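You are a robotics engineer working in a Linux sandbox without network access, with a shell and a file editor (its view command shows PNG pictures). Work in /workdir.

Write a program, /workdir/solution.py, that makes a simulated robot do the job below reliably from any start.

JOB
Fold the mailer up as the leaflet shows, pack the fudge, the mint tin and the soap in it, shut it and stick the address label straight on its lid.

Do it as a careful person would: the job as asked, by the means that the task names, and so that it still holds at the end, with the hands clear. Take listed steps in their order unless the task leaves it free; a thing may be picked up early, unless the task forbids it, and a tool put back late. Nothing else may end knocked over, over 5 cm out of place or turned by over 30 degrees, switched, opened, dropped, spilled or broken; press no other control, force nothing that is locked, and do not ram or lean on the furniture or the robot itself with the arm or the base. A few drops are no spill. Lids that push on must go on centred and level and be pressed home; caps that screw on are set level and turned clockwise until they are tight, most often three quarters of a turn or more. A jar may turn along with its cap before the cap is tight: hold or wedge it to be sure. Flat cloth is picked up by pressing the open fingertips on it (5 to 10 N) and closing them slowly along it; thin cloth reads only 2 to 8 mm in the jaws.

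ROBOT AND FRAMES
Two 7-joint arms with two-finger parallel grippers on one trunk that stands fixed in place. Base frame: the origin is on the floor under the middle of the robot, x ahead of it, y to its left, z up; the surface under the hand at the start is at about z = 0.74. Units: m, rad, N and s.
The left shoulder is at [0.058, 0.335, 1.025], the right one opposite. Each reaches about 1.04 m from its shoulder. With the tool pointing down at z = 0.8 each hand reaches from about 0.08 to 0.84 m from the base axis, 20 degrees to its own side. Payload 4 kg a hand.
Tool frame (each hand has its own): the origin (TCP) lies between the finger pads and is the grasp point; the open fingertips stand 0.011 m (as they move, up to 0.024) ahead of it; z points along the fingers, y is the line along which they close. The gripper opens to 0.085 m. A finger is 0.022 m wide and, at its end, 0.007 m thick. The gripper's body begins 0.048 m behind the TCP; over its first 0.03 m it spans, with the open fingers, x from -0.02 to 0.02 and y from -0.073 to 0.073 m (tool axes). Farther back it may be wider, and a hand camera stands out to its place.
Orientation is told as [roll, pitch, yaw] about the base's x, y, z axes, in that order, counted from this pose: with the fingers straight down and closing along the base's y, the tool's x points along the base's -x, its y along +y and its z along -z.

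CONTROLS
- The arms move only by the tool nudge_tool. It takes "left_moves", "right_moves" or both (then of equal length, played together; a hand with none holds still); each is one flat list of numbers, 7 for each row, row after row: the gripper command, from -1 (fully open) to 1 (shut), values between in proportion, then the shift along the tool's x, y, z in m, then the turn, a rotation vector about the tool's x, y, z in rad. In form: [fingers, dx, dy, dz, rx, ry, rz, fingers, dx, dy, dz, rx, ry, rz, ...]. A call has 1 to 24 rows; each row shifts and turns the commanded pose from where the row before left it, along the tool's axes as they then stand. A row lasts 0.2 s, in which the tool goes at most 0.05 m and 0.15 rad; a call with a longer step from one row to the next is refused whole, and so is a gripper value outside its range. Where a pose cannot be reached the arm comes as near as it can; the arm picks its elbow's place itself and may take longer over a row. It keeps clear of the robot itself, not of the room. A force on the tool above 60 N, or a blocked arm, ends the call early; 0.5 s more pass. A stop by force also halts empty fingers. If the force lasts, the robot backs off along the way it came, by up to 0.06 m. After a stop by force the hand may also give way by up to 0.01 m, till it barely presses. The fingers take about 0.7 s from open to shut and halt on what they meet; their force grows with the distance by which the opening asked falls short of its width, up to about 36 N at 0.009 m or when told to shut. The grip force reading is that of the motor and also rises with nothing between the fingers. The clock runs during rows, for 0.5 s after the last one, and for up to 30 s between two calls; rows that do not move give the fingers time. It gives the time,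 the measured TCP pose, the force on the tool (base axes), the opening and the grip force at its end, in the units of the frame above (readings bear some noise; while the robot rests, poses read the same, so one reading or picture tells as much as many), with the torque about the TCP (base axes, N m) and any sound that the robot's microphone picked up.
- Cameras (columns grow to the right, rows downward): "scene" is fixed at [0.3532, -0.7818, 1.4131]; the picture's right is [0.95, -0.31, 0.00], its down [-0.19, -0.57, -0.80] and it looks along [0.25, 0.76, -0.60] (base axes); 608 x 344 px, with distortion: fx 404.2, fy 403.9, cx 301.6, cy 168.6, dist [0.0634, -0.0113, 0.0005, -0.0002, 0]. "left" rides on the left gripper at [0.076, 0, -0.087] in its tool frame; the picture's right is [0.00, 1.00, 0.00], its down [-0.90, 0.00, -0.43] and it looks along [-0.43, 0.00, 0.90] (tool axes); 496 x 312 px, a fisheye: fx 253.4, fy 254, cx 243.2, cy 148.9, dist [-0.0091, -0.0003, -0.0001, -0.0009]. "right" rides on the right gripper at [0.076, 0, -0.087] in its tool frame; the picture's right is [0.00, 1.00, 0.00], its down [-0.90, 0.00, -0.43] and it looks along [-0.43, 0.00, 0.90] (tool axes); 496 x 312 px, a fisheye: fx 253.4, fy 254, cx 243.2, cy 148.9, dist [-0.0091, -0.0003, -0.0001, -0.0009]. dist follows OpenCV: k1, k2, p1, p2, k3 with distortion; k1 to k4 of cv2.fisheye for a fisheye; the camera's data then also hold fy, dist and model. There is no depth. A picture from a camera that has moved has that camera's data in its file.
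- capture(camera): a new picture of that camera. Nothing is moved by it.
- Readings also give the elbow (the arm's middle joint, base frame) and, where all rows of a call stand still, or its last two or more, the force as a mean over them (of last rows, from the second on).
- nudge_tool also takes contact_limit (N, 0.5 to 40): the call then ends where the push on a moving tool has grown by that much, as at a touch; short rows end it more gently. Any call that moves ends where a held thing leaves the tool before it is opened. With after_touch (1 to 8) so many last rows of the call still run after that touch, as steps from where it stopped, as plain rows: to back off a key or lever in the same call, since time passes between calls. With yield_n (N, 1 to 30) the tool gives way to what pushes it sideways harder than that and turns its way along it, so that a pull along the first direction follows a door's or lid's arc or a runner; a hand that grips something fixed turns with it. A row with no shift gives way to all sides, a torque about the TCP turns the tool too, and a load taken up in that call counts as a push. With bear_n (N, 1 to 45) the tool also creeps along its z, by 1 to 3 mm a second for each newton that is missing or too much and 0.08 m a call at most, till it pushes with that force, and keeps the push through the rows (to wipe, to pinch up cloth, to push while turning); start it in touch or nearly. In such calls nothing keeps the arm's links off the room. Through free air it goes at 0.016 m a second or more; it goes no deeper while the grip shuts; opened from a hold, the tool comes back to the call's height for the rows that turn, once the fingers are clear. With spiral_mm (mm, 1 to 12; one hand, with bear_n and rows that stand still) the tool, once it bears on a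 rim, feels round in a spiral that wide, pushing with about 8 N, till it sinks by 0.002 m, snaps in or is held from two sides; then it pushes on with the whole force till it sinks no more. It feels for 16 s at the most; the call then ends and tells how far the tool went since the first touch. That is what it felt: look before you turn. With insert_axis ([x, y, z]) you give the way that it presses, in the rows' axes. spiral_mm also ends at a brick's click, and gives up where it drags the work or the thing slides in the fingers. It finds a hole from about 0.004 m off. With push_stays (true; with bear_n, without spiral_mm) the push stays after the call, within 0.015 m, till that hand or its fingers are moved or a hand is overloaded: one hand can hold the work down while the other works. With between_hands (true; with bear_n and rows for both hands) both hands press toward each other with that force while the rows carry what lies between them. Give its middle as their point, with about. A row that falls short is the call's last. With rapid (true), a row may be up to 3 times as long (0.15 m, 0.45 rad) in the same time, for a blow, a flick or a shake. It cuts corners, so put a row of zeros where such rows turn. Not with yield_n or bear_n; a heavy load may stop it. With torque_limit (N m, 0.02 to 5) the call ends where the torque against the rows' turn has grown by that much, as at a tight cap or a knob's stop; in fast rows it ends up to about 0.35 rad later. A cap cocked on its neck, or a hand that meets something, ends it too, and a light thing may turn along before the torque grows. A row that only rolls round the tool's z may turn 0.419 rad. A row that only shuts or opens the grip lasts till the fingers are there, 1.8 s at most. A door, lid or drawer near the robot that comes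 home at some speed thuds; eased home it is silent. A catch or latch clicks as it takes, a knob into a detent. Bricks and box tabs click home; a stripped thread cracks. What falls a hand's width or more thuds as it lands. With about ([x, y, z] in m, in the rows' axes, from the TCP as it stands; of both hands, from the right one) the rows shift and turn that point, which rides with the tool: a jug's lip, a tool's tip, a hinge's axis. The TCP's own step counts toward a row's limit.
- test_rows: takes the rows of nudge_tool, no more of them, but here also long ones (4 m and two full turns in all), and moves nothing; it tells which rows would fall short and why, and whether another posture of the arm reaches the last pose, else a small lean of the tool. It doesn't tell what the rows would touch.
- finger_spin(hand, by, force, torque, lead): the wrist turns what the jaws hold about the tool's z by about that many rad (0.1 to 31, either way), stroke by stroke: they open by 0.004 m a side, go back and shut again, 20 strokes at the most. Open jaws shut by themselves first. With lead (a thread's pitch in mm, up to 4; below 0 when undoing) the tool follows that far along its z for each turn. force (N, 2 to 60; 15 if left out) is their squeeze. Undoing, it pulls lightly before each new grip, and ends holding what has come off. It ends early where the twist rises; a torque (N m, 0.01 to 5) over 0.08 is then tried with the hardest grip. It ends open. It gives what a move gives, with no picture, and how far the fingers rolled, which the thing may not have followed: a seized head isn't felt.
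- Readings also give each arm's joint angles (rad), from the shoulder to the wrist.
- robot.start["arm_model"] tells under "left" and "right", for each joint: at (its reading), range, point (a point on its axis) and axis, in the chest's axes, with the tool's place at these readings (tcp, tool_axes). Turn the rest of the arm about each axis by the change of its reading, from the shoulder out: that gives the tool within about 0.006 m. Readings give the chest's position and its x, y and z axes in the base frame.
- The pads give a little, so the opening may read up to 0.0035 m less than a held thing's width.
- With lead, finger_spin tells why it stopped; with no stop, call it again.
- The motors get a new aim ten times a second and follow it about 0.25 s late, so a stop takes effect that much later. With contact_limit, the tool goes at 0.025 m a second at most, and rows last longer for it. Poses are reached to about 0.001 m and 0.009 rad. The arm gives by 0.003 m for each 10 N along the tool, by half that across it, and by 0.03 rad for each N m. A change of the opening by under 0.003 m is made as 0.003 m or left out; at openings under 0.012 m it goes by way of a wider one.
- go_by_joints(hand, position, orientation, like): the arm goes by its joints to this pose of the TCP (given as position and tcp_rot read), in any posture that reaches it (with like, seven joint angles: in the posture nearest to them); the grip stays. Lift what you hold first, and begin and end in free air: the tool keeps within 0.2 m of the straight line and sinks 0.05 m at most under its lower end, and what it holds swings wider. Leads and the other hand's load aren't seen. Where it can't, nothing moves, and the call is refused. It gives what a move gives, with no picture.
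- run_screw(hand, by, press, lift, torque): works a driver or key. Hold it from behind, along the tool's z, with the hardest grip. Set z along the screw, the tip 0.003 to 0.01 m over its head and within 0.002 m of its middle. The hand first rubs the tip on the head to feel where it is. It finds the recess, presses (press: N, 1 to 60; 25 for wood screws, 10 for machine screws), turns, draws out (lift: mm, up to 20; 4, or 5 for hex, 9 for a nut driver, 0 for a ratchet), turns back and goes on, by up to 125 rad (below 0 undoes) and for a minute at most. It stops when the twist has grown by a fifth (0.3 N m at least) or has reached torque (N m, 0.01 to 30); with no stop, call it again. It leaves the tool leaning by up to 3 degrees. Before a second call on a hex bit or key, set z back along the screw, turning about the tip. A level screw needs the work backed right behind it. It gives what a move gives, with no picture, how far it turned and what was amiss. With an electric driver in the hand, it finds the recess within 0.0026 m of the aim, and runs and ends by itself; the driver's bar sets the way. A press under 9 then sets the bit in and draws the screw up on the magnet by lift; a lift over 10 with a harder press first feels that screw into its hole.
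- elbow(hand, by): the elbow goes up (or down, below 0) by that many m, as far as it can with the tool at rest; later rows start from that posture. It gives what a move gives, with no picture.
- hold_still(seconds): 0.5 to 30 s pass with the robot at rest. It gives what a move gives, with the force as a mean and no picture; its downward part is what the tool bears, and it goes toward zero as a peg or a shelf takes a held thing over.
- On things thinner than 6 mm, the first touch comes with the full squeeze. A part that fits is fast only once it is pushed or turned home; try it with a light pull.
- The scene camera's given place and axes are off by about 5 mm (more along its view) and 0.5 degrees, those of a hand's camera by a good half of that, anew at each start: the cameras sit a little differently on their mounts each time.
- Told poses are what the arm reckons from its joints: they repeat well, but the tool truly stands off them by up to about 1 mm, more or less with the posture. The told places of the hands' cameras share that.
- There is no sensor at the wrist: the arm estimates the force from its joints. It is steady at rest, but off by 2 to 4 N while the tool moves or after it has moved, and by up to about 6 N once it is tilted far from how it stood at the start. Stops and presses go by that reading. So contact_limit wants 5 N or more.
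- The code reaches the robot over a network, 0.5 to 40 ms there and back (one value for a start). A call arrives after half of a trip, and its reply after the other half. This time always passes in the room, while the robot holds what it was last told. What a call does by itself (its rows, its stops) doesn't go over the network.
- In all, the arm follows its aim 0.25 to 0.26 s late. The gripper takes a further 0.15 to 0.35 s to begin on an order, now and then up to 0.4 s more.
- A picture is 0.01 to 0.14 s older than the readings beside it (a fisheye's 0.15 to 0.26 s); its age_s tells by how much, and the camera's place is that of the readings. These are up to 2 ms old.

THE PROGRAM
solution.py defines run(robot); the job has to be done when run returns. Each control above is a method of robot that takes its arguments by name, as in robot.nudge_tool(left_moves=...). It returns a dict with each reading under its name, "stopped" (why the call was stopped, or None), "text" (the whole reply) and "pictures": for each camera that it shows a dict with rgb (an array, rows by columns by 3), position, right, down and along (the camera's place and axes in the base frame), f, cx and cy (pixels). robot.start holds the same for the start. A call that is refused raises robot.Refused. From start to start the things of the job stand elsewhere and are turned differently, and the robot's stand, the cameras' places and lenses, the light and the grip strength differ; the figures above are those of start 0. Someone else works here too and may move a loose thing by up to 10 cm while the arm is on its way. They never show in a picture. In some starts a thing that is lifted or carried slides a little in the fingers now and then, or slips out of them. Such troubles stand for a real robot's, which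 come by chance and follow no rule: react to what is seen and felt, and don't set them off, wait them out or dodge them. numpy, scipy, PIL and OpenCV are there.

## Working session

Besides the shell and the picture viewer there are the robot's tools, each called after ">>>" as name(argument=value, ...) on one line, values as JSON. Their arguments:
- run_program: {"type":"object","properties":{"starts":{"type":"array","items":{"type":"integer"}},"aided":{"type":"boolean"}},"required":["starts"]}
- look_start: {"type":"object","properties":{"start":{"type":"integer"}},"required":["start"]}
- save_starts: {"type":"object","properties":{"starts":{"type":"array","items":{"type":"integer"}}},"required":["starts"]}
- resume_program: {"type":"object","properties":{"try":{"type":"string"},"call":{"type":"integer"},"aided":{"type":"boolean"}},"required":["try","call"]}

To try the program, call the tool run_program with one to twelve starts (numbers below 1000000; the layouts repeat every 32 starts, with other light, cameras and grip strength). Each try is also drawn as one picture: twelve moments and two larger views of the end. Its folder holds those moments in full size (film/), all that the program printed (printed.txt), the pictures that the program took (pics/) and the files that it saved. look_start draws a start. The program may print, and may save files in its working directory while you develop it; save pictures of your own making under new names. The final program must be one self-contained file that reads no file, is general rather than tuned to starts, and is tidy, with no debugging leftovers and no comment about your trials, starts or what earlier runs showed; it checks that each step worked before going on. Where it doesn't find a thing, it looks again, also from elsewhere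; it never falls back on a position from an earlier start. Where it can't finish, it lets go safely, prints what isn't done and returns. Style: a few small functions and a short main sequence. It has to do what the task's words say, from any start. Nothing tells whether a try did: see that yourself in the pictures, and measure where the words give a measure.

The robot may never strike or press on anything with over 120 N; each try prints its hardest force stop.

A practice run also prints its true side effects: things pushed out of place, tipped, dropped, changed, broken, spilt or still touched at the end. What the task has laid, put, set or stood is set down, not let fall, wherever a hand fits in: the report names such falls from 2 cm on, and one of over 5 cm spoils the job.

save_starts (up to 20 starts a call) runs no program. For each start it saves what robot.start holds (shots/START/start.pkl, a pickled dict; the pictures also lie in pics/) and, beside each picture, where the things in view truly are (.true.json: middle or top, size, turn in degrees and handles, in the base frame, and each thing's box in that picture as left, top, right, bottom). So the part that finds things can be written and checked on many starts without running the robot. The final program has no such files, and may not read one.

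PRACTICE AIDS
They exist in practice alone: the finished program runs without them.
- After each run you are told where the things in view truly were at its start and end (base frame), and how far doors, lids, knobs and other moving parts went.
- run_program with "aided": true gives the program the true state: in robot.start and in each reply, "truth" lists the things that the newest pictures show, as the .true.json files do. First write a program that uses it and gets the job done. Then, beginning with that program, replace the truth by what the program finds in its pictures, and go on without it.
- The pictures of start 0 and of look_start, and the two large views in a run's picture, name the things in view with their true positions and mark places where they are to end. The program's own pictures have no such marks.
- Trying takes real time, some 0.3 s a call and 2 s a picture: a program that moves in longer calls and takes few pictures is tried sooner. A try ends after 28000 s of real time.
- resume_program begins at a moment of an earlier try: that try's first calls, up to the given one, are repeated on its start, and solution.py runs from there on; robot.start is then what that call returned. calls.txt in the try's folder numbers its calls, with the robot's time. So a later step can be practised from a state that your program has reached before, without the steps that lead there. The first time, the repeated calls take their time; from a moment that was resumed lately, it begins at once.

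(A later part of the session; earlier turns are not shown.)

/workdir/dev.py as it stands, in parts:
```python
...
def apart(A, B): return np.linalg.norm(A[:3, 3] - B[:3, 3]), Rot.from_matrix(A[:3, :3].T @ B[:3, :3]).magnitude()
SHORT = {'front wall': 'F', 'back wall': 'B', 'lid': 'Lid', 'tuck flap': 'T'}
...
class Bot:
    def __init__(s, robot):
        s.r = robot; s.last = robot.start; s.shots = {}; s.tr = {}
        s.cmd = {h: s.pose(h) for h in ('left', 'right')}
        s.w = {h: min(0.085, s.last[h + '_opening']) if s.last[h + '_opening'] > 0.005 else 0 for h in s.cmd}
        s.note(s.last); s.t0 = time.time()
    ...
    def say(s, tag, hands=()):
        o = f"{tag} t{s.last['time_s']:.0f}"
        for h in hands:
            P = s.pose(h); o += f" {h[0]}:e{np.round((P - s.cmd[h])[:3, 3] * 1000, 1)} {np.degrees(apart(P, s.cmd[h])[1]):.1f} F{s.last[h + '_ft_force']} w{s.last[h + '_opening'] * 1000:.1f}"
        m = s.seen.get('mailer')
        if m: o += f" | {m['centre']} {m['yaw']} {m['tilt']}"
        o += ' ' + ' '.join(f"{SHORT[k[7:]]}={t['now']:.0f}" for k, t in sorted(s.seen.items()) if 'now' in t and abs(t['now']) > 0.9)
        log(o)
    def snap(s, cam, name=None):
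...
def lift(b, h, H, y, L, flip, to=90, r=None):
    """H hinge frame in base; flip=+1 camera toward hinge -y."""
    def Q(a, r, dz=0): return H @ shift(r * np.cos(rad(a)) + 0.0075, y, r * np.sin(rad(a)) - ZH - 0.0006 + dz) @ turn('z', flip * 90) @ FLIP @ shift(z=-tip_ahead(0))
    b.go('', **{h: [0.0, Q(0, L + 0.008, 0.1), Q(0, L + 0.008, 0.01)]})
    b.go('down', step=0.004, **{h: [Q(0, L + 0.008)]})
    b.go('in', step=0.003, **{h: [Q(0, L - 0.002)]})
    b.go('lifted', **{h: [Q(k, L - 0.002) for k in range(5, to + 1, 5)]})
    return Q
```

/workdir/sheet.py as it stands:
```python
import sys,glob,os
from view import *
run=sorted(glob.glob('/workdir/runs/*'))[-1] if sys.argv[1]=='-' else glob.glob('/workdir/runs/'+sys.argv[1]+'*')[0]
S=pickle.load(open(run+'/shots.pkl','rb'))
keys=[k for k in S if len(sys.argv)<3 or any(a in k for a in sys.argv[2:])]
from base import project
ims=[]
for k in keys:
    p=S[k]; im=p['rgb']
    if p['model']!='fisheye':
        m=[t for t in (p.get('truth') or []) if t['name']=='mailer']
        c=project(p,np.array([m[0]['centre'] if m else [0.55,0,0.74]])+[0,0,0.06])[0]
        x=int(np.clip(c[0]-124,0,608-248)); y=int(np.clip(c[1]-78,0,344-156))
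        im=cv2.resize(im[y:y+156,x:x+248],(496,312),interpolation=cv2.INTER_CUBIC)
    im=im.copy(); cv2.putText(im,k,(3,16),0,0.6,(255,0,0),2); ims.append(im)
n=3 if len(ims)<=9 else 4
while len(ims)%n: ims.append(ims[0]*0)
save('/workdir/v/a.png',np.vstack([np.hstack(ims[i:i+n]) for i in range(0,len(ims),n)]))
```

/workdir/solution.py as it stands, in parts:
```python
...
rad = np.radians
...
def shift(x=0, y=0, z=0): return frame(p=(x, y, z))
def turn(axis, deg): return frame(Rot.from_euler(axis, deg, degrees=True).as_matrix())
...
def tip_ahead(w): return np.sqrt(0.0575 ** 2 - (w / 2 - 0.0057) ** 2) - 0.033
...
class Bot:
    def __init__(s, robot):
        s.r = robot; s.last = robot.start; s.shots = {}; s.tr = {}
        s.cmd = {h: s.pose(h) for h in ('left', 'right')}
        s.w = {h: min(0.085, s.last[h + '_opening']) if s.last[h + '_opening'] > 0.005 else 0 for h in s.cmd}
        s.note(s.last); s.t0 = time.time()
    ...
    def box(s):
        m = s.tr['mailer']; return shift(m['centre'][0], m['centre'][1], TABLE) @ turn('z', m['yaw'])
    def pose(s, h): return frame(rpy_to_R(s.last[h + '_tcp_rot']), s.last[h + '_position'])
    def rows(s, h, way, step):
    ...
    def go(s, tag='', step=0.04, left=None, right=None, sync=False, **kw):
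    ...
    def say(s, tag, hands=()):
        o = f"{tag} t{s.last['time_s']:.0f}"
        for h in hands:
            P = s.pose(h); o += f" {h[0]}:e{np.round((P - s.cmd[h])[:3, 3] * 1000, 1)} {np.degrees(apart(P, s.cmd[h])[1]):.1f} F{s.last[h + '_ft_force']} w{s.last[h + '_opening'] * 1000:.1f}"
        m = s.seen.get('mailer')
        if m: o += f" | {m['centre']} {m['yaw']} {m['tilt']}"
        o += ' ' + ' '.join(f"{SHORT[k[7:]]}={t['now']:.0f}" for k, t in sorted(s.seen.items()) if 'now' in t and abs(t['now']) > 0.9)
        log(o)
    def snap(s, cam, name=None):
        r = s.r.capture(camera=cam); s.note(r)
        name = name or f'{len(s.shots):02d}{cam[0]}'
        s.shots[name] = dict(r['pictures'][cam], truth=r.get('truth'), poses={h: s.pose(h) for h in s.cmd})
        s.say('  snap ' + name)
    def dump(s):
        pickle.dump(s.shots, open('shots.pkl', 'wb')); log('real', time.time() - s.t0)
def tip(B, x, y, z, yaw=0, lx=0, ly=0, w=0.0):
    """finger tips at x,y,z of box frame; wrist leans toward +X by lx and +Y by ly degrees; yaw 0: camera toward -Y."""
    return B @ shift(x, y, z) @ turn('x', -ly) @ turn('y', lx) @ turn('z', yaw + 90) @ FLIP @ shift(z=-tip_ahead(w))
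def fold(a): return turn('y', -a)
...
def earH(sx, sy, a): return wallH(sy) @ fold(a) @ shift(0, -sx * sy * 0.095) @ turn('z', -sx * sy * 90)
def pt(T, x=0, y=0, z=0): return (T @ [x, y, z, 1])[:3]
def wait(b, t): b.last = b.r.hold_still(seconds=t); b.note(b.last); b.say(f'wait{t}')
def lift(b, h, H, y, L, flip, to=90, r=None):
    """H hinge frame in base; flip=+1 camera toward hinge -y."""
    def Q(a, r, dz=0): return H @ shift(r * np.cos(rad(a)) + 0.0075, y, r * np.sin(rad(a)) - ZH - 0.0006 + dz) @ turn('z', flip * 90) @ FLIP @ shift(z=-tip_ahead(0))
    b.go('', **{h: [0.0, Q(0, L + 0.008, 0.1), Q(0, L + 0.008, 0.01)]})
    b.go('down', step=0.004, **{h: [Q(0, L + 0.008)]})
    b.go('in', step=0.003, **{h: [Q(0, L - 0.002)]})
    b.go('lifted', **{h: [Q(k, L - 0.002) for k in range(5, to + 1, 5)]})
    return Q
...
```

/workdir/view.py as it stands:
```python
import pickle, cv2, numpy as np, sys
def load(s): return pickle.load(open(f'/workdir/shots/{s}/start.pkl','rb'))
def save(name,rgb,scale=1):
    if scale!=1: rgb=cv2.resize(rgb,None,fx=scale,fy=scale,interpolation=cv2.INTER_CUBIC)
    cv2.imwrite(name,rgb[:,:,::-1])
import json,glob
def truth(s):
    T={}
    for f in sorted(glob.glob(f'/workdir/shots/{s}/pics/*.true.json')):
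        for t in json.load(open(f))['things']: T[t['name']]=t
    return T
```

>>> run_program(starts=[15], aided=true)

```text
start 15: the program ran to its end; ended at 51 s after 26 calls; force stops 0; side effects: none; picture: runs/010_start15/film.png
truly, at the start (base frame, m): mailer middle [0.496, 0.001, 0.741], turned -93.0 degrees; fudge middle [0.788, 0.176, 0.748], turned -34.0 degrees; mailer inside top [0.5, 0.0, 0.743], turned -93.0 degrees; mint tin middle [0.607, 0.335, 0.748], turned -76.0 degrees; soap middle [0.72, 0.339, 0.748], turned -93.0 degrees; address label middle [0.537, -0.445, 0.816], turned -80.0 degrees; mailer left inner wall middle [0.507, 0.209, 0.741], turned to 0.0 degrees (shut 90.0, open 0.0); mailer left wall top middle [0.505, 0.171, 0.741], turned to 0.0 degrees (shut 90.0, open 0.0); mailer left outer wall middle [0.503, 0.133, 0.741], turned to -0.0 degrees (shut 90.0, open 0.0); mailer left back ear middle [0.594, 0.117, 0.741], turned to 0.0 degrees (shut 90.0, open 0.0); mailer left front ear middle [0.41, 0.126, 0.741], turned to -0.0 degrees (shut 90.0, open 0.0); mailer right front ear middle [0.398, -0.116, 0.741], turned to -0.0 degrees (shut 90.0, open 0.0); mailer right outer wall middle [0.49, -0.132, 0.741], turned to -0.0 degrees (shut 90.0, open 0.0); mailer right wall top middle [0.488, -0.17, 0.741], turned to 0.0 degrees (shut 90.0, open 0.0); mailer right inner wall middle [0.486, -0.207, 0.741], turned to 0.0 degrees (shut 90.0, open 0.0); mailer left lid wing middle [0.687, 0.104, 0.741], turned to 0.0 degrees (shut 90.0, open 0.0)
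truly, at the end (base frame, m): mailer middle [0.487, 0.003, 0.741], turned -100.0 degrees; fudge middle [0.788, 0.176, 0.748], turned -34.0 degrees; mailer inside top [0.491, 0.003, 0.743], turned -100.0 degrees; mint tin middle [0.607, 0.335, 0.748], turned -76.0 degrees; soap middle [0.72, 0.339, 0.748], turned -93.0 degrees; address label middle [0.537, -0.445, 0.816], turned -80.0 degrees; mailer left inner wall middle [0.522, 0.208, 0.743], turned to 0.0 degrees (shut 90.0, open 0.0); mailer left back ear middle [0.568, 0.113, 0.775], turned to 4.1 degrees (shut 90.0, open 0.0); mailer left lid wing middle [0.581, 0.102, 0.867], turned to 0.0 degrees (shut 90.0, open 0.0); mailer left wall top middle [0.516, 0.172, 0.742], turned to 0.9 degrees (shut 90.0, open 0.0); mailer left outer wall middle [0.509, 0.134, 0.742], turned to 0.2 degrees (shut 90.0, open 0.0); mailer left front ear middle [0.416, 0.138, 0.742], turned to 1.2 degrees (shut 90.0, open 0.0); mailer lid middle [0.562, -0.009, 0.867], turned to 0.0 degrees (shut 90.0, open 0.0); mailer right lid wing middle [0.543, -0.121, 0.867], turned to 0.0 degrees (shut 90.0, open 0.0); mailer back wall middle [0.55, -0.007, 0.776], turned to 82.3 degrees (shut 90.0, open 0.0); mailer tuck flap middle [0.574, -0.011, 0.954], turned to -0.0 degrees (shut 90.0, open 0.0)
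truly, parts that move: mailer left inner wall turns from 90 (shut) to 0 (open) degrees: 0 at the start, 0 to 0 on the way, 0 at the end; mailer left wall top turns from 90 (shut) to 0 (open) degrees: 0 at the start, 0 to 0.9 on the way, 0.9 at the end; mailer left outer wall turns from 90 (shut) to 0 (open) degrees: -0 at the start, -0 to 2.4 on the way, 0.2 at the end; mailer left back ear turns from 90 (shut) to 0 (open) degrees: 0 at the start, -13.4 to 80.4 on the way, 4.1 at the end; mailer left front ear turns from 90 (shut) to 0 (open) degrees: -0 at the start, -0 to 2.2 on the way, 1.2 at the end; mailer right front ear turns from 90 (shut) to 0 (open) degrees: -0 at the start, -0 to -0 on the way, -0 at the end; mailer right outer wall turns from 90 (shut) to 0 (open) degrees: -0 at the start, -0 to -0 on the way, 0 at the end; mailer right wall top turns from 90 (shut) to 0 (open) degrees: 0 at the start, 0 to 0 on the way, 0 at the end
```

```bash
cd /workdir && ./lg | cut -c1-220; python3 sheet.py -
```

```text
hold t9 r:e[0.3 0.4 2.9] 0.2 F[0.3, -1.4, 6.6] w0.0 | [0.496, 0.001, 0.742] -93.0 0 
down t11 l:e[-0.5  0.3  0.6] 0.3 F[0.6, 0.3, 0.2] w0.0 | [0.496, 0.001, 0.741] -93.0 0 
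in t13 l:e[0.3 1.9 0.5] 0.3 F[-0.7, 4.1, 1.0] w0.0 | [0.497, 0.001, 0.742] -93.0 0 
lifted t17 l:e[1.1 4.6 3.7] 0.3 F[-2.3, 8.9, 6.8] w0.0 | [0.497, -0.001, 0.742] -93.0 0 Lbe=80
off t18 l:e[-0.5  0.2 -0. ] 0.2 F[-0.2, -1.0, -0.4] w0.0 | [0.497, -0.001, 0.742] -93.0 0 Lbe=38
   >> left hand out of reach, approached as far as the arm can: row 8 (row 8: the arm is stretched; short by 0.004 m and 0.052 rad)
pre t21 l:e[-9.2 -6.9  6.6] 10.1 F[-0.9, 2.9, -1.5] w40.0 | [0.497, -0.001, 0.742] -93.0 0 Lbe=38
  snap 00l t21 | [0.497, -0.001, 0.742] -93.0 0 Lbe=38
   >> left hand out of reach, approached as far as the arm can: row 4 (row 4: joint 4, 6 at its end (1 is at the shoulder); short by 0.005 m and 0.035 rad)
at t24 l:e[3.8 2.9 5.8] 2.0 F[0.6, 4.4, 2.6] w40.5 | [0.497, -0.001, 0.741] -93.0 0 Lbe=38
grip t25 l:e[-0.6 -1.8 -1.9] 0.2 F[-0.2, 0.9, -0.1] w3.2 | [0.497, 0.0, 0.742] -93.0 0 Lbe=44
a45 t32 l:e[-0.3 -1.8  0.7] 1.2 F[1.5, 0.3, 4.2] w4.5 | [0.486, 0.001, 0.741] -96.0 0 B=40 Lbe=20
  snap 01r t32 | [0.486, 0.001, 0.741] -96.0 0 B=40 Lbe=20
a90 t34 l:e[-2.3 -1.2  1.7] 1.3 F[-1.0, 2.4, 7.5] w3.2 | [0.486, 0.001, 0.742] -97.0 0 B=88 Lbe=1
  snap 02r t34 | [0.486, 0.001, 0.742] -97.0 0 B=88 Lbe=1
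a147 t36 l:e[ 0.3 -0.8  1. ] 0.9 F[4.1, 0.3, 7.7] w5.5 | [0.487, 0.0, 0.742] -98.0 0 B=140 Lbe=-8
  snap 03r t36 | [0.487, 0.0, 0.742] -98.0 0 B=140 Lbe=-8
wait8 t45 | [0.487, 0.0, 0.745] -98.0 2 B=143 Lbe=-13 Lfe=2 Lo=2
ret t47 l:e[ 0.2 -0.8  0.6] 0.5 F[0.0, 1.9, 4.9] w2.7 | [0.487, 0.003, 0.746] -100.0 2 B=91 Lbe=4 Lfe=2 Lo=2
open t49 l:e[ 0.1 -0.9  0.6] 0.5 F[-0.7, 1.9, -1.8] w40.0 | [0.487, 0.003, 0.741] -100.0 0 B=82 Lbe=4 Lfe=1
out t51 l:e[-0.   0.5 -2.9] 0.5 F[-0.1, 0.3, -1.3] w40.0 | [0.487, 0.003, 0.741] -100.0 0 B=82 Lbe=4 Lfe=1
  snap 04r t51 | [0.487, 0.003, 0.741] -100.0 0 B=82 Lbe=4 Lfe=1
  snap 05l t51 | [0.487, 0.003, 0.741] -100.0 0 B=82 Lbe=4 Lfe=1
  snap 06s t51 | [0.487, 0.003, 0.741] -100.0 0 B=82 Lbe=4 Lfe=1
real 78.69954204559326
```

View /workdir/v/a.png

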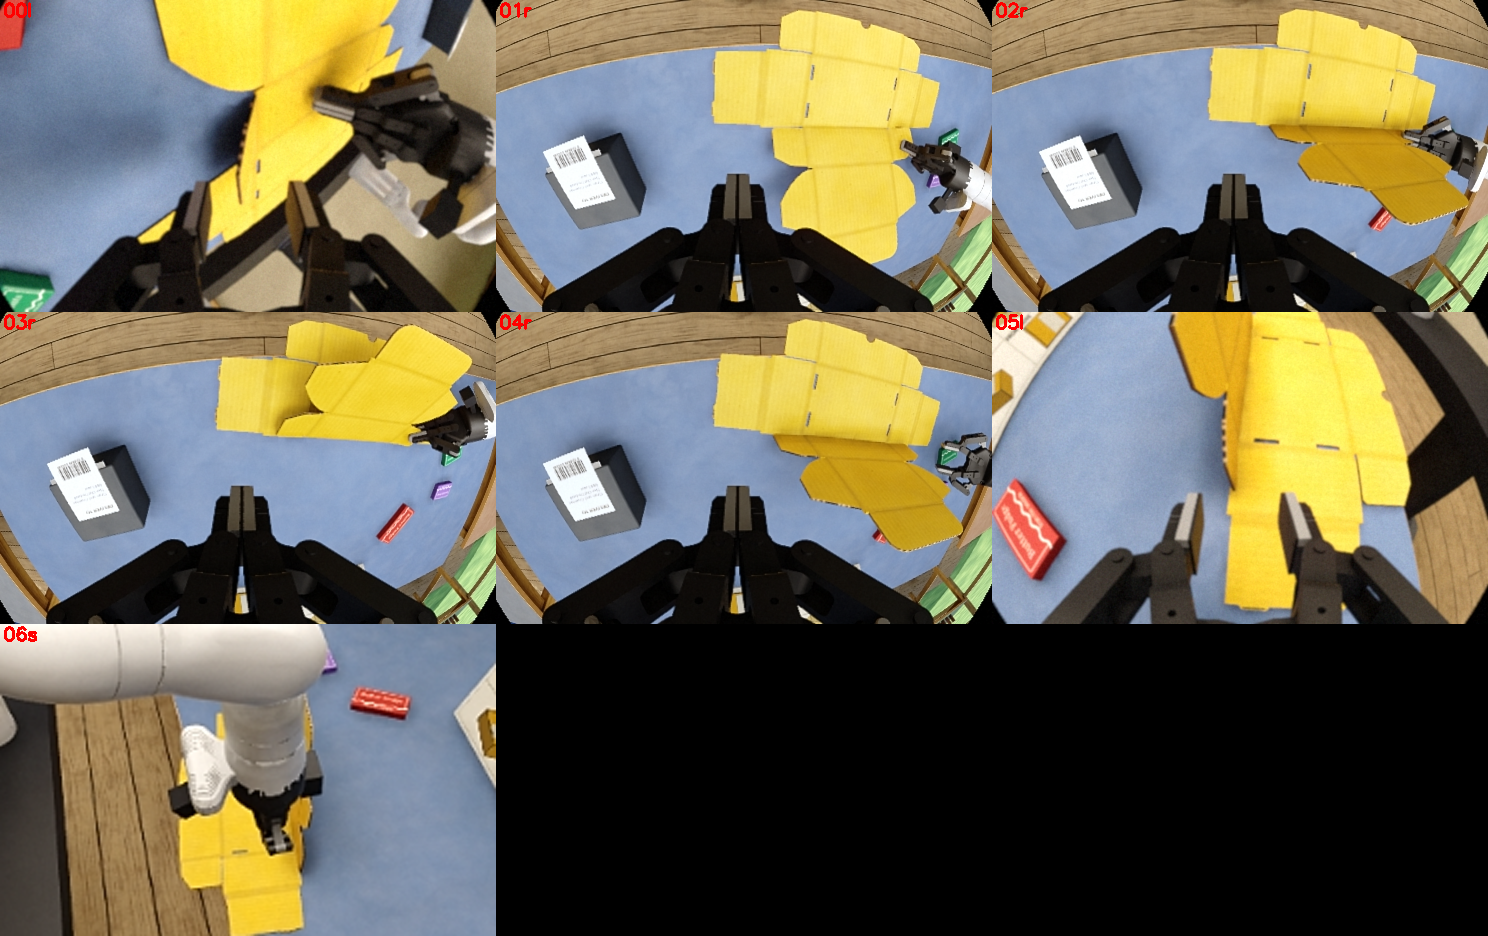

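```bash
cd /workdir && cat > mock.py <<'EOF'
"""kinematic dry run: python3 mock.py x y yaw  (solution.py) -> reach / hand-hand clearance per call"""
import sys, numpy as np
from scipy.spatial import cKDTree
from scipy.spatial.transform import Rotation as Rot
DOWN = np.diag([-1.0, 1.0, -1.0])
def boxp(x0,x1,y0,y1,z0,z1,d=0.006):
    g=[np.linspace(a,b,max(2,int(abs(b-a)/d)+1)) for a,b in((x0,x1),(y0,y1),(z0,z1))]
    I=np.stack(np.meshgrid(*[np.arange(len(a)) for a in g],indexing='ij'),-1).reshape(-1,3)
    keep=((I==0)|(I==[len(a)-1 for a in g])).any(1)
    return np.stack(np.meshgrid(*g,indexing='ij'),-1).reshape(-1,3)[keep]
_c={}
def cloud(w):
    w=round(w,2)
    if w in _c: return _c[w]
    t=np.sqrt(0.0575**2-(w/2-0.0057)**2)-0.033; P=[];N=[]
    def add(n,p): P.append(p); N.extend([n]*len(p))
    for s in(1,-1):
        add('pad',boxp(-.011,.011,s*w/2,s*(w/2+.0075),t-.04,t))
        a=np.array([w/2+.031,t-.047]); b=np.array([.062+.011*min(1,w/.04),-.064-.02*w/.085])
        for k in np.linspace(0,1,9):
            y,z=a+k*(b-a); add('link',boxp(-.015,.015,s*(y-.025),s*y,z-.002,z+.002))
    th=np.linspace(0,6.28,36)
    for z in np.arange(-.32,-.047,.008):
        r=.047 if z<-.14 else .04
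        add('body',np.c_[(r if z<-.078 else .02)*np.cos(th),r*np.sin(th),th*0+z])
    add('cam',boxp(.058,.096,-.02,.02,-.115,-.078)); add('bracket',boxp(.04,.085,-.025,.025,-.17,-.11))
    add('box',boxp(-.07,-.04,-.02,.02,-.125,-.095))
    _c[w]=np.vstack(P),np.array(N); return _c[w]
SH={'left':np.array([.058,.335,1.025]),'right':np.array([.058,-.335,1.025])}
def reach(h,T):
    W=T[:3,3]-.3095*T[:3,2]; d=np.linalg.norm(W-SH[h]); return min(d-.245,.733-d)
def world(T,w): P,N=cloud(w); return P@T[:3,:3].T+T[:3,3],N
def clearance(TL,wl,TR,wr):
    A,NA=world(TL,wl);B,NB=world(TR,wr); d,i=cKDTree(A).query(B,distance_upper_bound=.05); k=d.argmin()
    return (d[k],NA[i[k]],NB[k]) if np.isfinite(d[k]) else (.05,'','')
class Mock:
    class Refused(Exception): pass
    def __init__(s,x,y,yaw):
        s.T={h:np.eye(4) for h in SH}; s.w={h:.085 for h in SH}; s.t=0; s.n=0; s.yaw={h:0 for h in SH}
        for h,p in(('left',[.5,.25,1.0]),('right',[.45,-.25,1.05])): s.T[h][:3,:3]=DOWN; s.T[h][:3,3]=p
        s.truth=[dict(name='mailer',centre=[x,y,.741],yaw=yaw,tilt=0)]; s.start=s.reply()
    def reply(s):
        r=dict(time_s=s.t,stopped=None,text='time_s',truth=s.truth,pictures={c:{} for c in('left','right','scene')})
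        for h in SH: r.update({h+'_position':s.T[h][:3,3].copy(),h+'_tcp_rot':Rot.from_matrix(s.T[h][:3,:3]@DOWN).as_euler('xyz'),h+'_opening':s.w[h],h+'_ft_force':[0,0,0],h+'_joint angles':[0]*7})
        return r
    def capture(s,camera): return s.reply()
    def hold_still(s,seconds): s.t+=seconds; return s.reply()
    def nudge_tool(s,**k):
        M={h:np.reshape(k[h+'_moves'],(-1,7)) for h in SH if h+'_moves' in k}; s.n+=1
        best=(1,);rc={h:1 for h in M};low={h:(1,'') for h in M}
        for i in range(len(next(iter(M.values())))):
            for h in M:
                r=M[h][i];D=np.eye(4);D[:3,3]=r[1:4];D[:3,:3]=Rot.from_rotvec(r[4:]).as_matrix(); s.T[h]=s.T[h]@D; s.w[h]=(1-r[0])*.0425
                s.yaw[h]-=np.degrees(r[6])
                rc[h]=min(rc[h],reach(h,s.T[h])); P,N=world(s.T[h],s.w[h]); m=N!='pad'; j=P[m,2].argmin(); low[h]=min(low[h],(P[m,2][j]-.74,str(N[m][j])))
            best=min(best,clearance(s.T['left'],s.w['left'],s.T['right'],s.w['right'])); s.t+=.2
        s.t+=.5; o=''
        if best[0]<.015: o+=f' HANDS {best[0]*1000:.0f} {best[1]}-{best[2]}'
        for h in M:
            if rc[h]<.02: o+=f' REACH {h} {rc[h]*1000:.0f}'
            if low[h][0]<.015: o+=f' LOW {h} {low[h][0]*1000:.0f} {low[h][1]}'
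            y=s.yaw[h]*(1 if h=='left' else -1)
            if not -45<y<295: o+=f' YAW {h} {s.yaw[h]:.0f}'
        if o:
            f=sys._getframe(); ln=[]
            while f:
                if f.f_code.co_filename=='solution.py' and f.f_code.co_name!='go': ln.append(f'{f.f_code.co_name}:{f.f_lineno}')
                if f.f_code.co_name=='go': ln.append(repr(f.f_locals.get('tag')))
                f=f.f_back
            print(' '.join(ln),o)
        return s.reply()
if __name__=='__main__':
    g={}; exec(compile(open('solution.py').read(),'solution.py','exec'),g); m=Mock(*map(float,sys.argv[1:4])); g['run'](m); print('time',m.t)
EOF
cat > st1.py <<'EOF'
HAND = {-1: 'left', 1: 'right'}
def hold(b, h, P, w, z=0.0025, push=0.003):
    up = lambda d: shift(z=z + d) @ P
    b.go('', **{h: [w, up(0.1), up(0.012)]})
    b.go('hold', step=0.004, **{h: [up(-push)]})
def rise(b, h, d=0.1): b.go('', **{h: [shift(z=d) @ b.cmd[h]]})
def park(b, *sxs):
    B = b.box()
    b.go('', **{HAND[sx]: [tip(B, sx * 0.24, -0.03, 0.2, 0, sx * 10)] for sx in sxs})
def front(b):
    B = b.box()
    hold(b, 'left', tip(B, -0.07, 0.02, 0, 0, w=0.07), 0.07)
    Q = lambda a, r, dz=0, ly=0: tip(B, 0.08, -0.059 - r * np.cos(rad(a)), r * np.sin(rad(a)) + dz - 0.001, 0, 0, ly) @ shift(x=0.011)
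    b.go('', right=[0.0, Q(0, 0.078, 0.1), Q(0, 0.078, 0.01)])
    b.go('down', step=0.004, right=[Q(0, 0.078)])
    b.go('in', step=0.003, right=[Q(0, 0.065)])
    b.go('lifted', right=[Q(a, 0.065) for a in range(5, 71, 5)])
    b.go('over', right=[Q(a, np.interp(a, [70, 100], [0.065, 0.052]), np.interp(a, [90, 147], [0, 0.005])) for a in np.linspace(75, 147, 14)])
    wait(b, 8)
    b.go('back', right=[Q(a, 0.052, 0.004) for a in np.linspace(140, 80, 6)] + [Q(80, 0.052, 0.06)])
    rise(b, 'left'); park(b, -1, 1)
def back(b):
    B = b.box()
    b.go('', left=[0.0, tip(B, -0.2, 0.0, 0.2, 90), tip(B, -0.17, 0.088, 0.12, 180)])
    hold(b, 'right', tip(B, 0.0, 0.088, 0, 0, 25), 0.0, z=0.0055)
    Q = lift(b, 'left', B @ earH(-1, 1, 0), -0.029, 0.053, 1)
    b.go('off', left=[Q(80, 0.08)])
    def G(a, e, back=0.0, s=22):
        return B @ earH(-1, 1, a) @ fold(e) @ shift(0.016, -0.038) @ turn('z', -s) @ turn('y', -90) @ turn('z', -90) @ shift(z=-tip_ahead(0) - back)
    b.go('pre', left=[0.04, G(0, 43, 0.06)])
    b.go('at', left=[G(0, 43)], step=0.015)
    b.go('grip', left=[0.0])
    rise(b, 'right'); park(b, 1)
    E = lambda a: np.interp(a, [0, 80, 100, 147], [43, 0, -5, -18])
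    for a0, a1 in ((0, 45), (45, 90), (90, 152)):
        b.go(f'a{a1}', left=[G(a, E(a)) for a in np.linspace(a0, a1, 10)[1:]])
    wait(b, 8)
    b.go('ret', left=[G(a, E(a)) for a in np.linspace(147, 90, 10)[1:]])
    b.go('open', left=[0.04])
    b.go('out', left=[G(90, 0, 0.06)])
    b.go('', left=[tip(B, -0.24, 0.0, 0.2, 90, -20)]); park(b, -1)
def ears(b, sx):
    B = b.box(); h = HAND[sx]
    hold(b, HAND[-sx], tip(B, -sx * 0.18, -0.015, 0, 0, w=0.07), 0.07)
    for sy in (1, -1):
        def Q(a, r=0.038, out=0.0):
            p = pt(earH(sx, sy, 88) @ fold(a), r, 0, -0.012)
            az = -sx * np.interp(a, [0, 150], [0, 25 if sy > 0 else 0])
            return B @ shift(p[0], p[1], 0.035) @ turn('z', az) @ tip(np.eye(4), 0, 0, 0, 0, sx * 55) @ shift(z=-out)
        b.go('', **{h: [0.0, Q(-20, out=0.1), Q(-20)]})
        b.go('e90', **{h: [Q(a) for a in range(-10, 91, 10)]})
        b.go('e150', **{h: [Q(a) for a in range(100, 151, 10)]})
        wait(b, 8)
        b.go('rel', **{h: [Q(a) for a in range(130, 69, -20)] + [Q(70, out=0.1)]})
    park(b, sx); b.snap(h); rise(b, HAND[-sx]); park(b, -sx)
EOF
cat > e5.py <<'EOF'
def run(robot):
    b = Bot(robot)
    park(b, -1, 1)
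    front(b); back(b); ears(b, -1); ears(b, 1)
    b.snap('left'); b.snap('right'); b.snap('scene')
    b.dump()
EOF
./mk st1.py e5.py; time python3 mock.py 0.496 0.001 -93
```

```text
'at' back:176 run:204  LOW left 0 link
'grip' back:177 run:204  LOW left 14 link
'a152' back:181 run:204  LOW left 3 link
'ret' back:183 run:204  LOW left 8 link
time 160.10000000000005
real	0m1.815s
user	0m1.662s
sys	0m0.108s
```

```bash
cd /workdir && sed -i 's/\[0.04, G(0, 43, 0.06)\]/[0.025, G(0, 45, 0.06)]/; s/G(0, 43)/G(0, 45)/; s/\[43, 0, -5, -18\]/[45, 0, -5, -22]/' st1.py && ./mk st1.py e5.py; python3 mock.py 0.496 0.001 -93
```

```text
'at' back:176 run:204  LOW left 9 link
'a152' back:181 run:204  LOW left 11 link
'ret' back:183 run:204  LOW left 14 link
time 160.10000000000005
```

>>> run_program(starts=[15], aided=true)

```text
start 15: the program ran to its end; ended at 179 s after 70 calls; force stops 0; side effects: none; picture: runs/011_start15/film.png
truly, at the start (base frame, m): mailer middle [0.496, 0.001, 0.741], turned -93.0 degrees; fudge middle [0.788, 0.176, 0.748], turned -34.0 degrees; mailer inside top [0.5, 0.0, 0.743], turned -93.0 degrees; mint tin middle [0.607, 0.335, 0.748], turned -76.0 degrees; soap middle [0.72, 0.339, 0.748], turned -93.0 degrees; address label middle [0.537, -0.445, 0.816], turned -80.0 degrees; mailer left inner wall middle [0.507, 0.209, 0.741], turned to 0.0 degrees (shut 90.0, open 0.0); mailer left wall top middle [0.505, 0.171, 0.741], turned to 0.0 degrees (shut 90.0, open 0.0); mailer left outer wall middle [0.503, 0.133, 0.741], turned to -0.0 degrees (shut 90.0, open 0.0); mailer left back ear middle [0.594, 0.117, 0.741], turned to 0.0 degrees (shut 90.0, open 0.0); mailer left front ear middle [0.41, 0.126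, 0.741], turned to -0.0 degrees (shut 90.0, open 0.0); mailer right front ear middle [0.398, -0.116, 0.741], turned to -0.0 degrees (shut 90.0, open 0.0); mailer right outer wall middle [0.49, -0.132, 0.741], turned to -0.0 degrees (shut 90.0, open 0.0); mailer right wall top middle [0.488, -0.17, 0.741], turned to 0.0 degrees (shut 90.0, open 0.0); mailer right inner wall middle [0.486, -0.207, 0.741], turned to 0.0 degrees (shut 90.0, open 0.0); mailer left lid wing middle [0.687, 0.104, 0.741], turned to 0.0 degrees (shut 90.0, open 0.0)
truly, at the end (base frame, m): mailer middle [0.482, 0.028, 0.742], turned -101.0 degrees; fudge middle [0.788, 0.176, 0.748], turned -34.0 degrees; mailer inside top [0.486, 0.027, 0.743], turned -101.0 degrees; mint tin middle [0.607, 0.335, 0.748], turned -76.0 degrees; soap middle [0.72, 0.339, 0.748], turned -93.0 degrees; address label middle [0.537, -0.445, 0.816], turned -80.0 degrees; mailer right inner wall middle [0.443, -0.177, 0.742], turned to -0.0 degrees (shut 90.0, open 0.0); mailer left inner wall middle [0.52, 0.232, 0.742], turned to 0.0 degrees (shut 90.0, open 0.0); mailer left lid wing middle [0.621, 0.116, 0.852], turned to 0.0 degrees (shut 90.0, open 0.0); mailer right lid wing middle [0.579, -0.105, 0.852], turned to 0.0 degrees (shut 90.0, open 0.0); mailer right wall top middle [0.45, -0.14, 0.742], turned to 0.0 degrees (shut 90.0, open 0.0); mailer left wall top middle [0.513, 0.196, 0.741], turned to -0.0 degrees (shut 90.0, open 0.0); mailer left back ear middle [0.552, 0.116, 0.783], turned to 79.3 degrees (shut 90.0, open 0.0); mailer right outer wall middle [0.457, -0.103, 0.741], turned to -0.0 degrees (shut 90.0, open 0.0); mailer left outer wall middle [0.506, 0.158, 0.742], turned to 0.0 degrees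 (shut 90.0, open 0.0); mailer right back ear middle [0.535, -0.106, 0.769], turned to -6.2 degrees (shut 90.0, open 0.0)
truly, parts that move: mailer left inner wall turns from 90 (shut) to 0 (open) degrees: 0 at the start, 0 to 0.8 on the way, 0 at the end; mailer left wall top turns from 90 (shut) to 0 (open) degrees: 0 at the start, 0 to 1.7 on the way, -0 at the end; mailer left outer wall turns from 90 (shut) to 0 (open) degrees: -0 at the start, -0 to 2.7 on the way, 0 at the end; mailer left back ear turns from 90 (shut) to 0 (open) degrees: 0 at the start, -22.2 to 136.8 on the way, 79.3 at the end; mailer left front ear turns from 90 (shut) to 0 (open) degrees: -0 at the start, -0 to 2.5 on the way, 1 at the end; mailer right front ear turns from 90 (shut) to 0 (open) degrees: -0 at the start, -0 to 0.2 on the way, 0.2 at the end; mailer right outer wall turns from 90 (shut) to 0 (open) degrees: -0 at the start, -0 to 0.1 on the way, -0 at the end; mailer right wall top turns from 90 (shut) to 0 (open) degrees: 0 at the start, 0 to 0 on the way, 0 at the end
```

```bash
cd /workdir && ./lg | cut -c1-200; python3 sheet.py -
```

```text
hold t6 l:e[-0.1 -0.3  2.6] 0.3 F[-1.2, 0.0, 6.8] w71.2 | [0.496, 0.001, 0.741] -93.0 0 
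down t11 r:e[-0.3 -0.7 -0. ] 0.1 F[-1.8, 0.3, -0.2] w0.0 | [0.496, 0.001, 0.741] -93.0 0 
in t12 r:e[-0.9 -0.6  0.2] 0.2 F[-3.2, 0.1, -1.3] w0.0 | [0.498, 0.001, 0.742] -92.0 0 
lifted t16 r:e[-0.5 -0.4  0. ] 0.2 F[-1.2, 1.0, -1.0] w0.0 | [0.498, 0.0, 0.741] -92.0 0 F=1
over t19 r:e[-0.6 -0.2 -0. ] 0.2 F[-2.2, 0.5, 0.7] w0.0 | [0.498, 0.0, 0.741] -92.0 0 F=1
wait8 t27 | [0.498, 0.0, 0.741] -92.0 0 F=1
back t29 r:e[-0.3 -0.1  0.9] 0.1 F[-0.6, 0.3, -1.0] w0.0 | [0.498, 0.0, 0.741] -92.0 0 F=1
hold t44 r:e[-0.1  0.1  1.7] 0.4 F[0.1, -1.7, 4.2] w0.0 | [0.498, 0.001, 0.742] -92.0 0 
down t46 l:e[-0.5  0.3  0.5] 0.1 F[-1.0, -0.4, 1.8] w0.0 | [0.498, 0.001, 0.741] -92.0 0 
in t48 l:e[-0.1  2.5  0.5] 0.3 F[-0.3, 5.0, 3.1] w0.0 | [0.498, 0.001, 0.742] -92.0 0 
lifted t52 l:e[-0.2 -0.3  4.5] 0.2 F[-1.6, 4.9, 7.1] w0.0 | [0.499, -0.002, 0.742] -92.0 0 Lbe=86
off t52 l:e[-0.2  0.4 -0.8] 0.0 F[-0.2, -1.3, 0.1] w0.0 | [0.499, -0.002, 0.742] -92.0 0 Lbe=40
pre t55 l:e[-0.3  0.1  0. ] 0.1 F[-0.4, 2.3, -2.4] w24.8 | [0.499, -0.002, 0.741] -92.0 0 Lbe=40
at t56 l:e[-0.1  1.2  2.3] 0.1 F[0.3, 4.0, 3.0] w24.8 | [0.499, -0.002, 0.741] -92.0 0 Lbe=40
grip t58 l:e[-0.8 -0.6  0.1] 0.1 F[-0.1, 1.4, 0.3] w2.7 | [0.499, -0.001, 0.742] -92.0 0 Lbe=45
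a45 t63 l:e[-0.9  0.2  0.4] 0.6 F[0.5, 1.8, -0.6] w3.5 | [0.497, 0.001, 0.742] -92.0 1 B=42 F=1 Lbe=20
a90 t66 l:e[-0.3  0.2  0.1] 0.4 F[2.4, 2.2, -1.1] w3.2 | [0.497, 0.002, 0.742] -93.0 1 B=89 F=1
a152 t68 l:e[0.6 0.4 2.9] 1.1 F[3.1, 2.0, 6.4] w6.7 | [0.494, 0.0, 0.742] -93.0 0 B=141 F=1 Lbe=-17
wait8 t76 | [0.493, 0.0, 0.747] -93.0 3 B=146 F=1 Lbe=-22 Lfe=2 Lo=3
ret t79 l:e[-0.5  0.1  0.5] 0.1 F[-0.9, 3.3, -0.2] w3.2 | [0.485, 0.008, 0.753] -101.0 5 B=91 Lbe=7 Lfe=1 Lo=2 Lt=2
open t80 l:e[-0.4  0.5 -0. ] 0.2 F[1.2, 2.3, -0.9] w40.0 | [0.486, 0.009, 0.741] -101.0 0 B=84 Lbe=5 Lfe=1 Lt=1
out t81 l:e[-0.8  0.5  0.3] 0.3 F[0.1, 3.2, -1.7] w40.0 | [0.486, 0.009, 0.741] -101.0 0 B=84 Lbe=5 Lfe=1 Lt=1
hold t91 r:e[-0.4 -0.3  2.5] 0.3 F[-0.6, -1.1, 8.4] w71.2 | [0.486, 0.009, 0.742] -101.0 0 B=84 Rbe=-8
e90 t96 l:e[0.2 1.  0.2] 0.4 F[1.1, 2.9, -1.5] w0.0 | [0.485, 0.009, 0.742] -100.0 0 Lbe=82 Lt=1 Rbe=-8
e150 t98 l:e[-0.3  0.4  0.1] 0.3 F[1.0, 3.7, -0.2] w0.0 | [0.486, 0.009, 0.741] -100.0 0 B=79 Lbe=137 Lt=1 Rbe=-8
wait8 t107 | [0.486, 0.009, 0.741] -100.0 0 B=78 Lbe=135 Lt=1 Rbe=-8
rel t110 l:e[ 0.  -0.9  0.4] 0.2 F[0.2, 1.9, -1.4] w0.0 | [0.486, 0.009, 0.742] -100.0 0 Lbe=79 Lt=1 Rbe=-8
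e90 t115 l:e[0.4 0.5 0.7] 0.3 F[1.1, 3.6, -1.7] w0.0 | [0.486, 0.009, 0.742] -100.0 0 Lbe=79 Lfe=1 Lt=1 Rbe=-8
e150 t117 l:e[0.3 0.7 0.4] 0.3 F[1.0, 3.0, -1.6] w0.0 | [0.486, 0.009, 0.742] -100.0 0 Lbe=79 Lfe=1 Lt=1 Rbe=-8
wait8 t125 | [0.486, 0.009, 0.742] -100.0 0 Lbe=79 Lfe=1 Lt=1 Rbe=-8
rel t127 l:e[-0.1  1.1  0.3] 0.3 F[0.0, 0.6, -1.7] w0.0 | [0.486, 0.009, 0.742] -100.0 0 Lbe=79 Lt=1 Rbe=-8
  snap 00l t129 | [0.486, 0.009, 0.742] -100.0 0 B=78 Rbe=-8
hold t137 l:e[0.4 2.  0.3] 0.3 F[-2.4, 0.6, 3.9] w78.5 | [0.486, 0.01, 0.742] -101.0 0 B=78 Lbe=79 Lfe=1
e90 t143 r:e[ 0.2 -0.4  0.1] 0.3 F[-0.5, -2.6, -1.2] w0.0 | [0.482, 0.028, 0.741] -101.0 0 Lbe=79 Lfe=1 Rbe=-6
e150 t145 r:e[-0.2 -0.4  0.1] 0.2 F[-1.0, -1.5, 0.8] w0.0 | [0.482, 0.028, 0.741] -101.0 0 B=61 Lbe=79 Lfe=1 Rbe=-6
wait8 t153 | [0.482, 0.028, 0.741] -101.0 0 B=61 Lbe=79 Lfe=1 Rbe=-6
rel t156 r:e[ 0.6  0.2 -0.2] 0.3 F[-0.3, 0.3, -0.7] w0.0 | [0.482, 0.028, 0.741] -101.0 0 Lbe=79 Lfe=1 Rbe=-6
e90 t161 r:e[ 0.3 -0.8  0. ] 0.3 F[0.4, -1.5, -0.6] w0.0 | [0.482, 0.028, 0.741] -101.0 0 Lbe=79 Lfe=1 Rbe=-6
e150 t163 r:e[-0.5 -0.4 -0.1] 0.3 F[2.0, -2.0, -0.7] w0.0 | [0.482, 0.028, 0.741] -101.0 0 Lbe=79 Lfe=1 Rbe=-6
wait8 t172 | [0.482, 0.028, 0.741] -101.0 0 Lbe=79 Lfe=1 Rbe=-6
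rel t174 r:e[0.6 0.3 0.1] 0.3 F[0.9, -0.2, -1.0] w0.0 | [0.482, 0.028, 0.741] -101.0 0 Lbe=79 Lfe=1 Rbe=-6
  snap 01r t177 | [0.482, 0.028, 0.741] -101.0 0 B=61 Lbe=79 Lfe=1
  snap 02l t179 | [0.482, 0.028, 0.742] -101.0 0 Lbe=79 Rbe=-6
  snap 03r t179 | [0.482, 0.028, 0.742] -101.0 0 Lbe=79 Rbe=-6
  snap 04s t179 | [0.482, 0.028, 0.742] -101.0 0 Lbe=79 Rbe=-6
real 235.64231538772583
```

View /workdir/v/a.png

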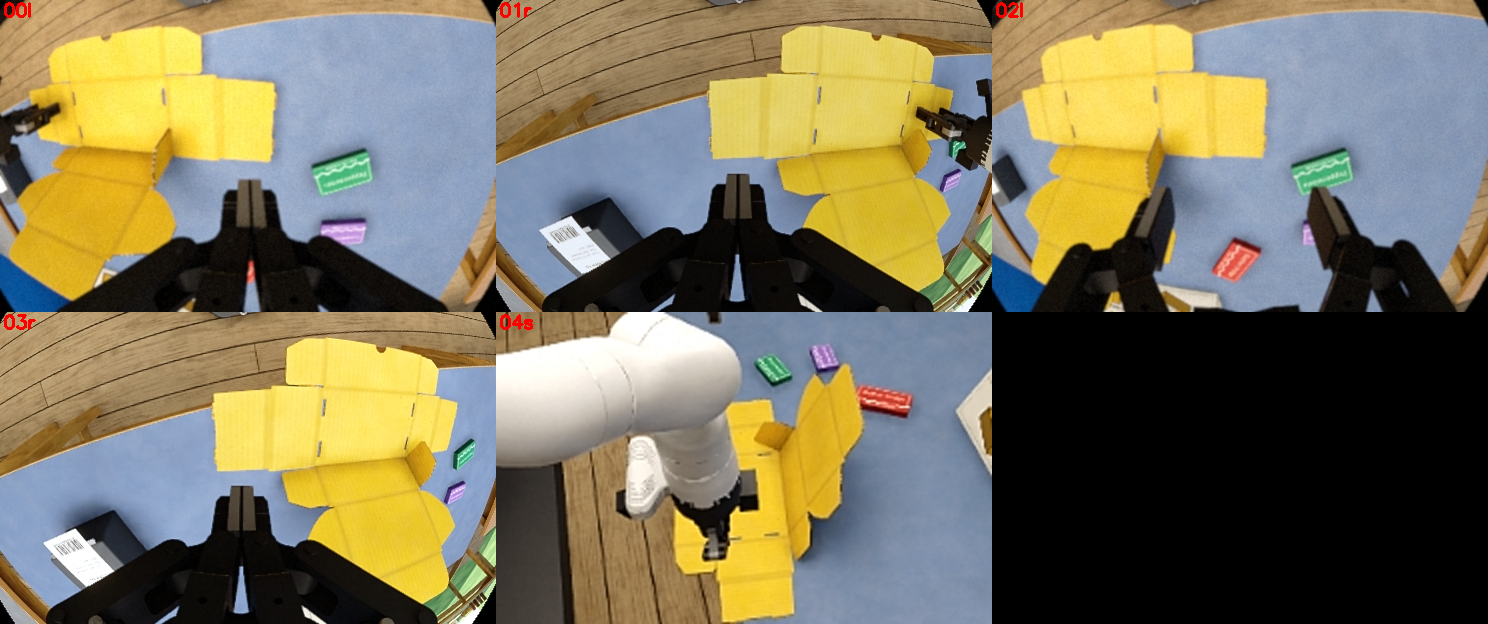

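```bash
cd /workdir && python3 - <<'EOF'
s=open('dev.py').read()
s=s.replace("""        if m: o += f" | {m['centre']} {m['yaw']} {m['tilt']}"
        o += ' ' + ' '.join(f"{SHORT[k[7:]]}={t['now']:.0f}" for k, t in sorted(s.seen.items()) if 'now' in t and abs(t['now']) > 0.9)
""","""        now = {SHORT[k[7:]]: t['now'] for k, t in s.seen.items() if 'now' in t}
        if m:
            v = (m['centre'][0], m['centre'][1], m['yaw'], m['tilt'])
            if v != s.told.get('m'): o += f" | {v}"; s.told['m'] = v
        for k, v in sorted(now.items()):
            if abs(v - s.told.get(k, 0)) > 1.9: o += f" {k}={v:.0f}"; s.told[k] = v
""").replace("s.shots = {}; s.tr = {}","s.shots = {}; s.tr = {}; s.told = {}")
s=s.replace("""o += f" {h[0]}:e{np.round((P - s.cmd[h])[:3, 3] * 1000, 1)} {np.degrees(apart(P, s.cmd[h])[1]):.1f} F{s.last[h + '_ft_force']} w{s.last[h + '_opening'] * 1000:.1f}\"""",
"""o += f" {h[0]}:e" + ','.join(f'{v:.1f}' for v in (P - s.cmd[h])[:3, 3] * 1000) + ' F' + ','.join(f'{v:.0f}' for v in s.last[h + '_ft_force']) + f" w{s.last[h + '_opening'] * 1000:.0f}\"""")
s=s.replace("""    b.go('in', step=0.003, **{h: [Q(0, L - 0.002)]})
    b.go('lifted', **{h: [Q(k, L - 0.002) for k in range(5, to + 1, 5)]})""","""    b.go('in', step=0.003, **{h: [Q(0, L - 0.002)]})
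    b.go('lifted', **{h: [Q(k, L - 0.002, -np.interp(k, [30, 90], [0, 0.012])) for k in range(5, to + 1, 5)]})""")
open('dev.py','w').write(s)
s=open('st1.py').read()
s=s.replace("push=0.003","push=0.006")
s=s.replace("tip(B, -0.07, 0.02, 0, 0, w=0.07), 0.07","tip(B, -0.055, 0.03, 0, 0, 0, 15, w=0.07), 0.07, z=0.005").replace("tip(B, 0.08, -0.059","tip(B, 0.055, -0.059")
s=s.replace("Q(0, 0.065)]","Q(0, 0.064)]").replace("[Q(a, 0.065) for a in range(5, 71, 5)]","[Q(a, np.interp(a, [0, 30], [0.064, 0.063]), -np.interp(a, [30, 70], [0, 0.006])) for a in range(5, 71, 5)]").replace("[0.065, 0.052]","[0.058, 0.052]")
s=s.replace("hold(b, HAND[-sx], tip(B, -sx * 0.18, -0.015, 0, 0, w=0.07), 0.07)","hold(b, HAND[-sx], tip(B, 0.07 if sx < 0 else -0.015, -0.012, 0, 0, 0, -12, w=0.05), 0.05, z=0.005)")
s=s.replace("Q(-20, out=0.1), Q(-20)","Q(-35, out=0.1), Q(-35)").replace("range(-10, 91, 10)","range(-20, 91, 10)").replace("earH(sx, sy, 88)","earH(sx, sy, 82)").replace("r, 0, -0.012)","r, 0, -0.010)")
open('st1.py','w').write(s)
EOF
./mk st1.py e5.py; python3 mock.py 0.496 0.001 -93
```

```text
'at' back:180 run:208  LOW left 9 link
'a152' back:185 run:208  LOW left 11 link
'ret' back:187 run:208  LOW left 14 link
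time 164.09999999999988
```

>>> run_program(starts=[15], aided=true)

```text
start 15: the program ran to its end; ended at 187 s after 70 calls; force stops 0; side effects: none; picture: runs/012_start15/film.png
truly, at the start (base frame, m): mailer middle [0.496, 0.001, 0.741], turned -93.0 degrees; fudge middle [0.788, 0.176, 0.748], turned -34.0 degrees; mailer inside top [0.5, 0.0, 0.743], turned -93.0 degrees; mint tin middle [0.607, 0.335, 0.748], turned -76.0 degrees; soap middle [0.72, 0.339, 0.748], turned -93.0 degrees; address label middle [0.537, -0.445, 0.816], turned -80.0 degrees; mailer left inner wall middle [0.507, 0.209, 0.741], turned to 0.0 degrees (shut 90.0, open 0.0); mailer left wall top middle [0.505, 0.171, 0.741], turned to 0.0 degrees (shut 90.0, open 0.0); mailer left outer wall middle [0.503, 0.133, 0.741], turned to -0.0 degrees (shut 90.0, open 0.0); mailer left back ear middle [0.594, 0.117, 0.741], turned to 0.0 degrees (shut 90.0, open 0.0); mailer left front ear middle [0.41, 0.126, 0.741], turned to -0.0 degrees (shut 90.0, open 0.0); mailer right front ear middle [0.398, -0.116, 0.741], turned to -0.0 degrees (shut 90.0, open 0.0); mailer right outer wall middle [0.49, -0.132, 0.741], turned to -0.0 degrees (shut 90.0, open 0.0); mailer right wall top middle [0.488, -0.17, 0.741], turned to 0.0 degrees (shut 90.0, open 0.0); mailer right inner wall middle [0.486, -0.207, 0.741], turned to 0.0 degrees (shut 90.0, open 0.0); mailer left lid wing middle [0.687, 0.104, 0.741], turned to 0.0 degrees (shut 90.0, open 0.0)
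truly, at the end (base frame, m): mailer middle [0.477, 0.042, 0.741], turned -109.0 degrees; fudge middle [0.788, 0.176, 0.748], turned -34.0 degrees; mailer inside top [0.481, 0.04, 0.743], turned -109.0 degrees; mint tin middle [0.607, 0.335, 0.748], turned -76.0 degrees; soap middle [0.72, 0.339, 0.748], turned -93.0 degrees; address label middle [0.537, -0.445, 0.816], turned -80.0 degrees; mailer left inner wall middle [0.544, 0.239, 0.743], turned to 0.7 degrees (shut 90.0, open 0.0); mailer right inner wall middle [0.411, -0.156, 0.742], turned to 0.0 degrees (shut 90.0, open 0.0); mailer right lid wing middle [0.56, -0.105, 0.849], turned to 0.3 degrees (shut 90.0, open 0.0); mailer left lid wing middle [0.632, 0.108, 0.849], turned to 0.1 degrees (shut 90.0, open 0.0); mailer right wall top middle [0.423, -0.12, 0.742], turned to 0.1 degrees (shut 90.0, open 0.0); mailer left wall top middle [0.532, 0.204, 0.742], turned to 0.8 degrees (shut 90.0, open 0.0); mailer left back ear middle [0.56, 0.119, 0.783], turned to 79.9 degrees (shut 90.0, open 0.0); mailer right outer wall middle [0.435, -0.084, 0.742], turned to 0.0 degrees (shut 90.0, open 0.0); mailer left outer wall middle [0.52, 0.168, 0.742], turned to 0.0 degrees (shut 90.0, open 0.0); mailer right back ear middle [0.513, -0.098, 0.768], turned to -5.9 degrees (shut 90.0, open 0.0)
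truly, parts that move: mailer left inner wall turns from 90 (shut) to 0 (open) degrees: 0 at the start, 0 to 0.8 on the way, 0.7 at the end; mailer left wall top turns from 90 (shut) to 0 (open) degrees: 0 at the start, 0 to 1.1 on the way, 0.8 at the end; mailer left outer wall turns from 90 (shut) to 0 (open) degrees: -0 at the start, -0 to 3.2 on the way, 0 at the end; mailer left back ear turns from 90 (shut) to 0 (open) degrees: 0 at the start, -22.8 to 137.5 on the way, 79.9 at the end; mailer left front ear turns from 90 (shut) to 0 (open) degrees: -0 at the start, -0.1 to 2.9 on the way, 1.2 at the end; mailer right front ear turns from 90 (shut) to 0 (open) degrees: -0 at the start, -0 to 1.3 on the way, 0.9 at the end; mailer right outer wall turns from 90 (shut) to 0 (open) degrees: -0 at the start, -0 to 0.4 on the way, 0 at the end; mailer right wall top turns from 90 (shut) to 0 (open) degrees: 0 at the start, 0 to 0.2 on the way, 0.1 at the end
```

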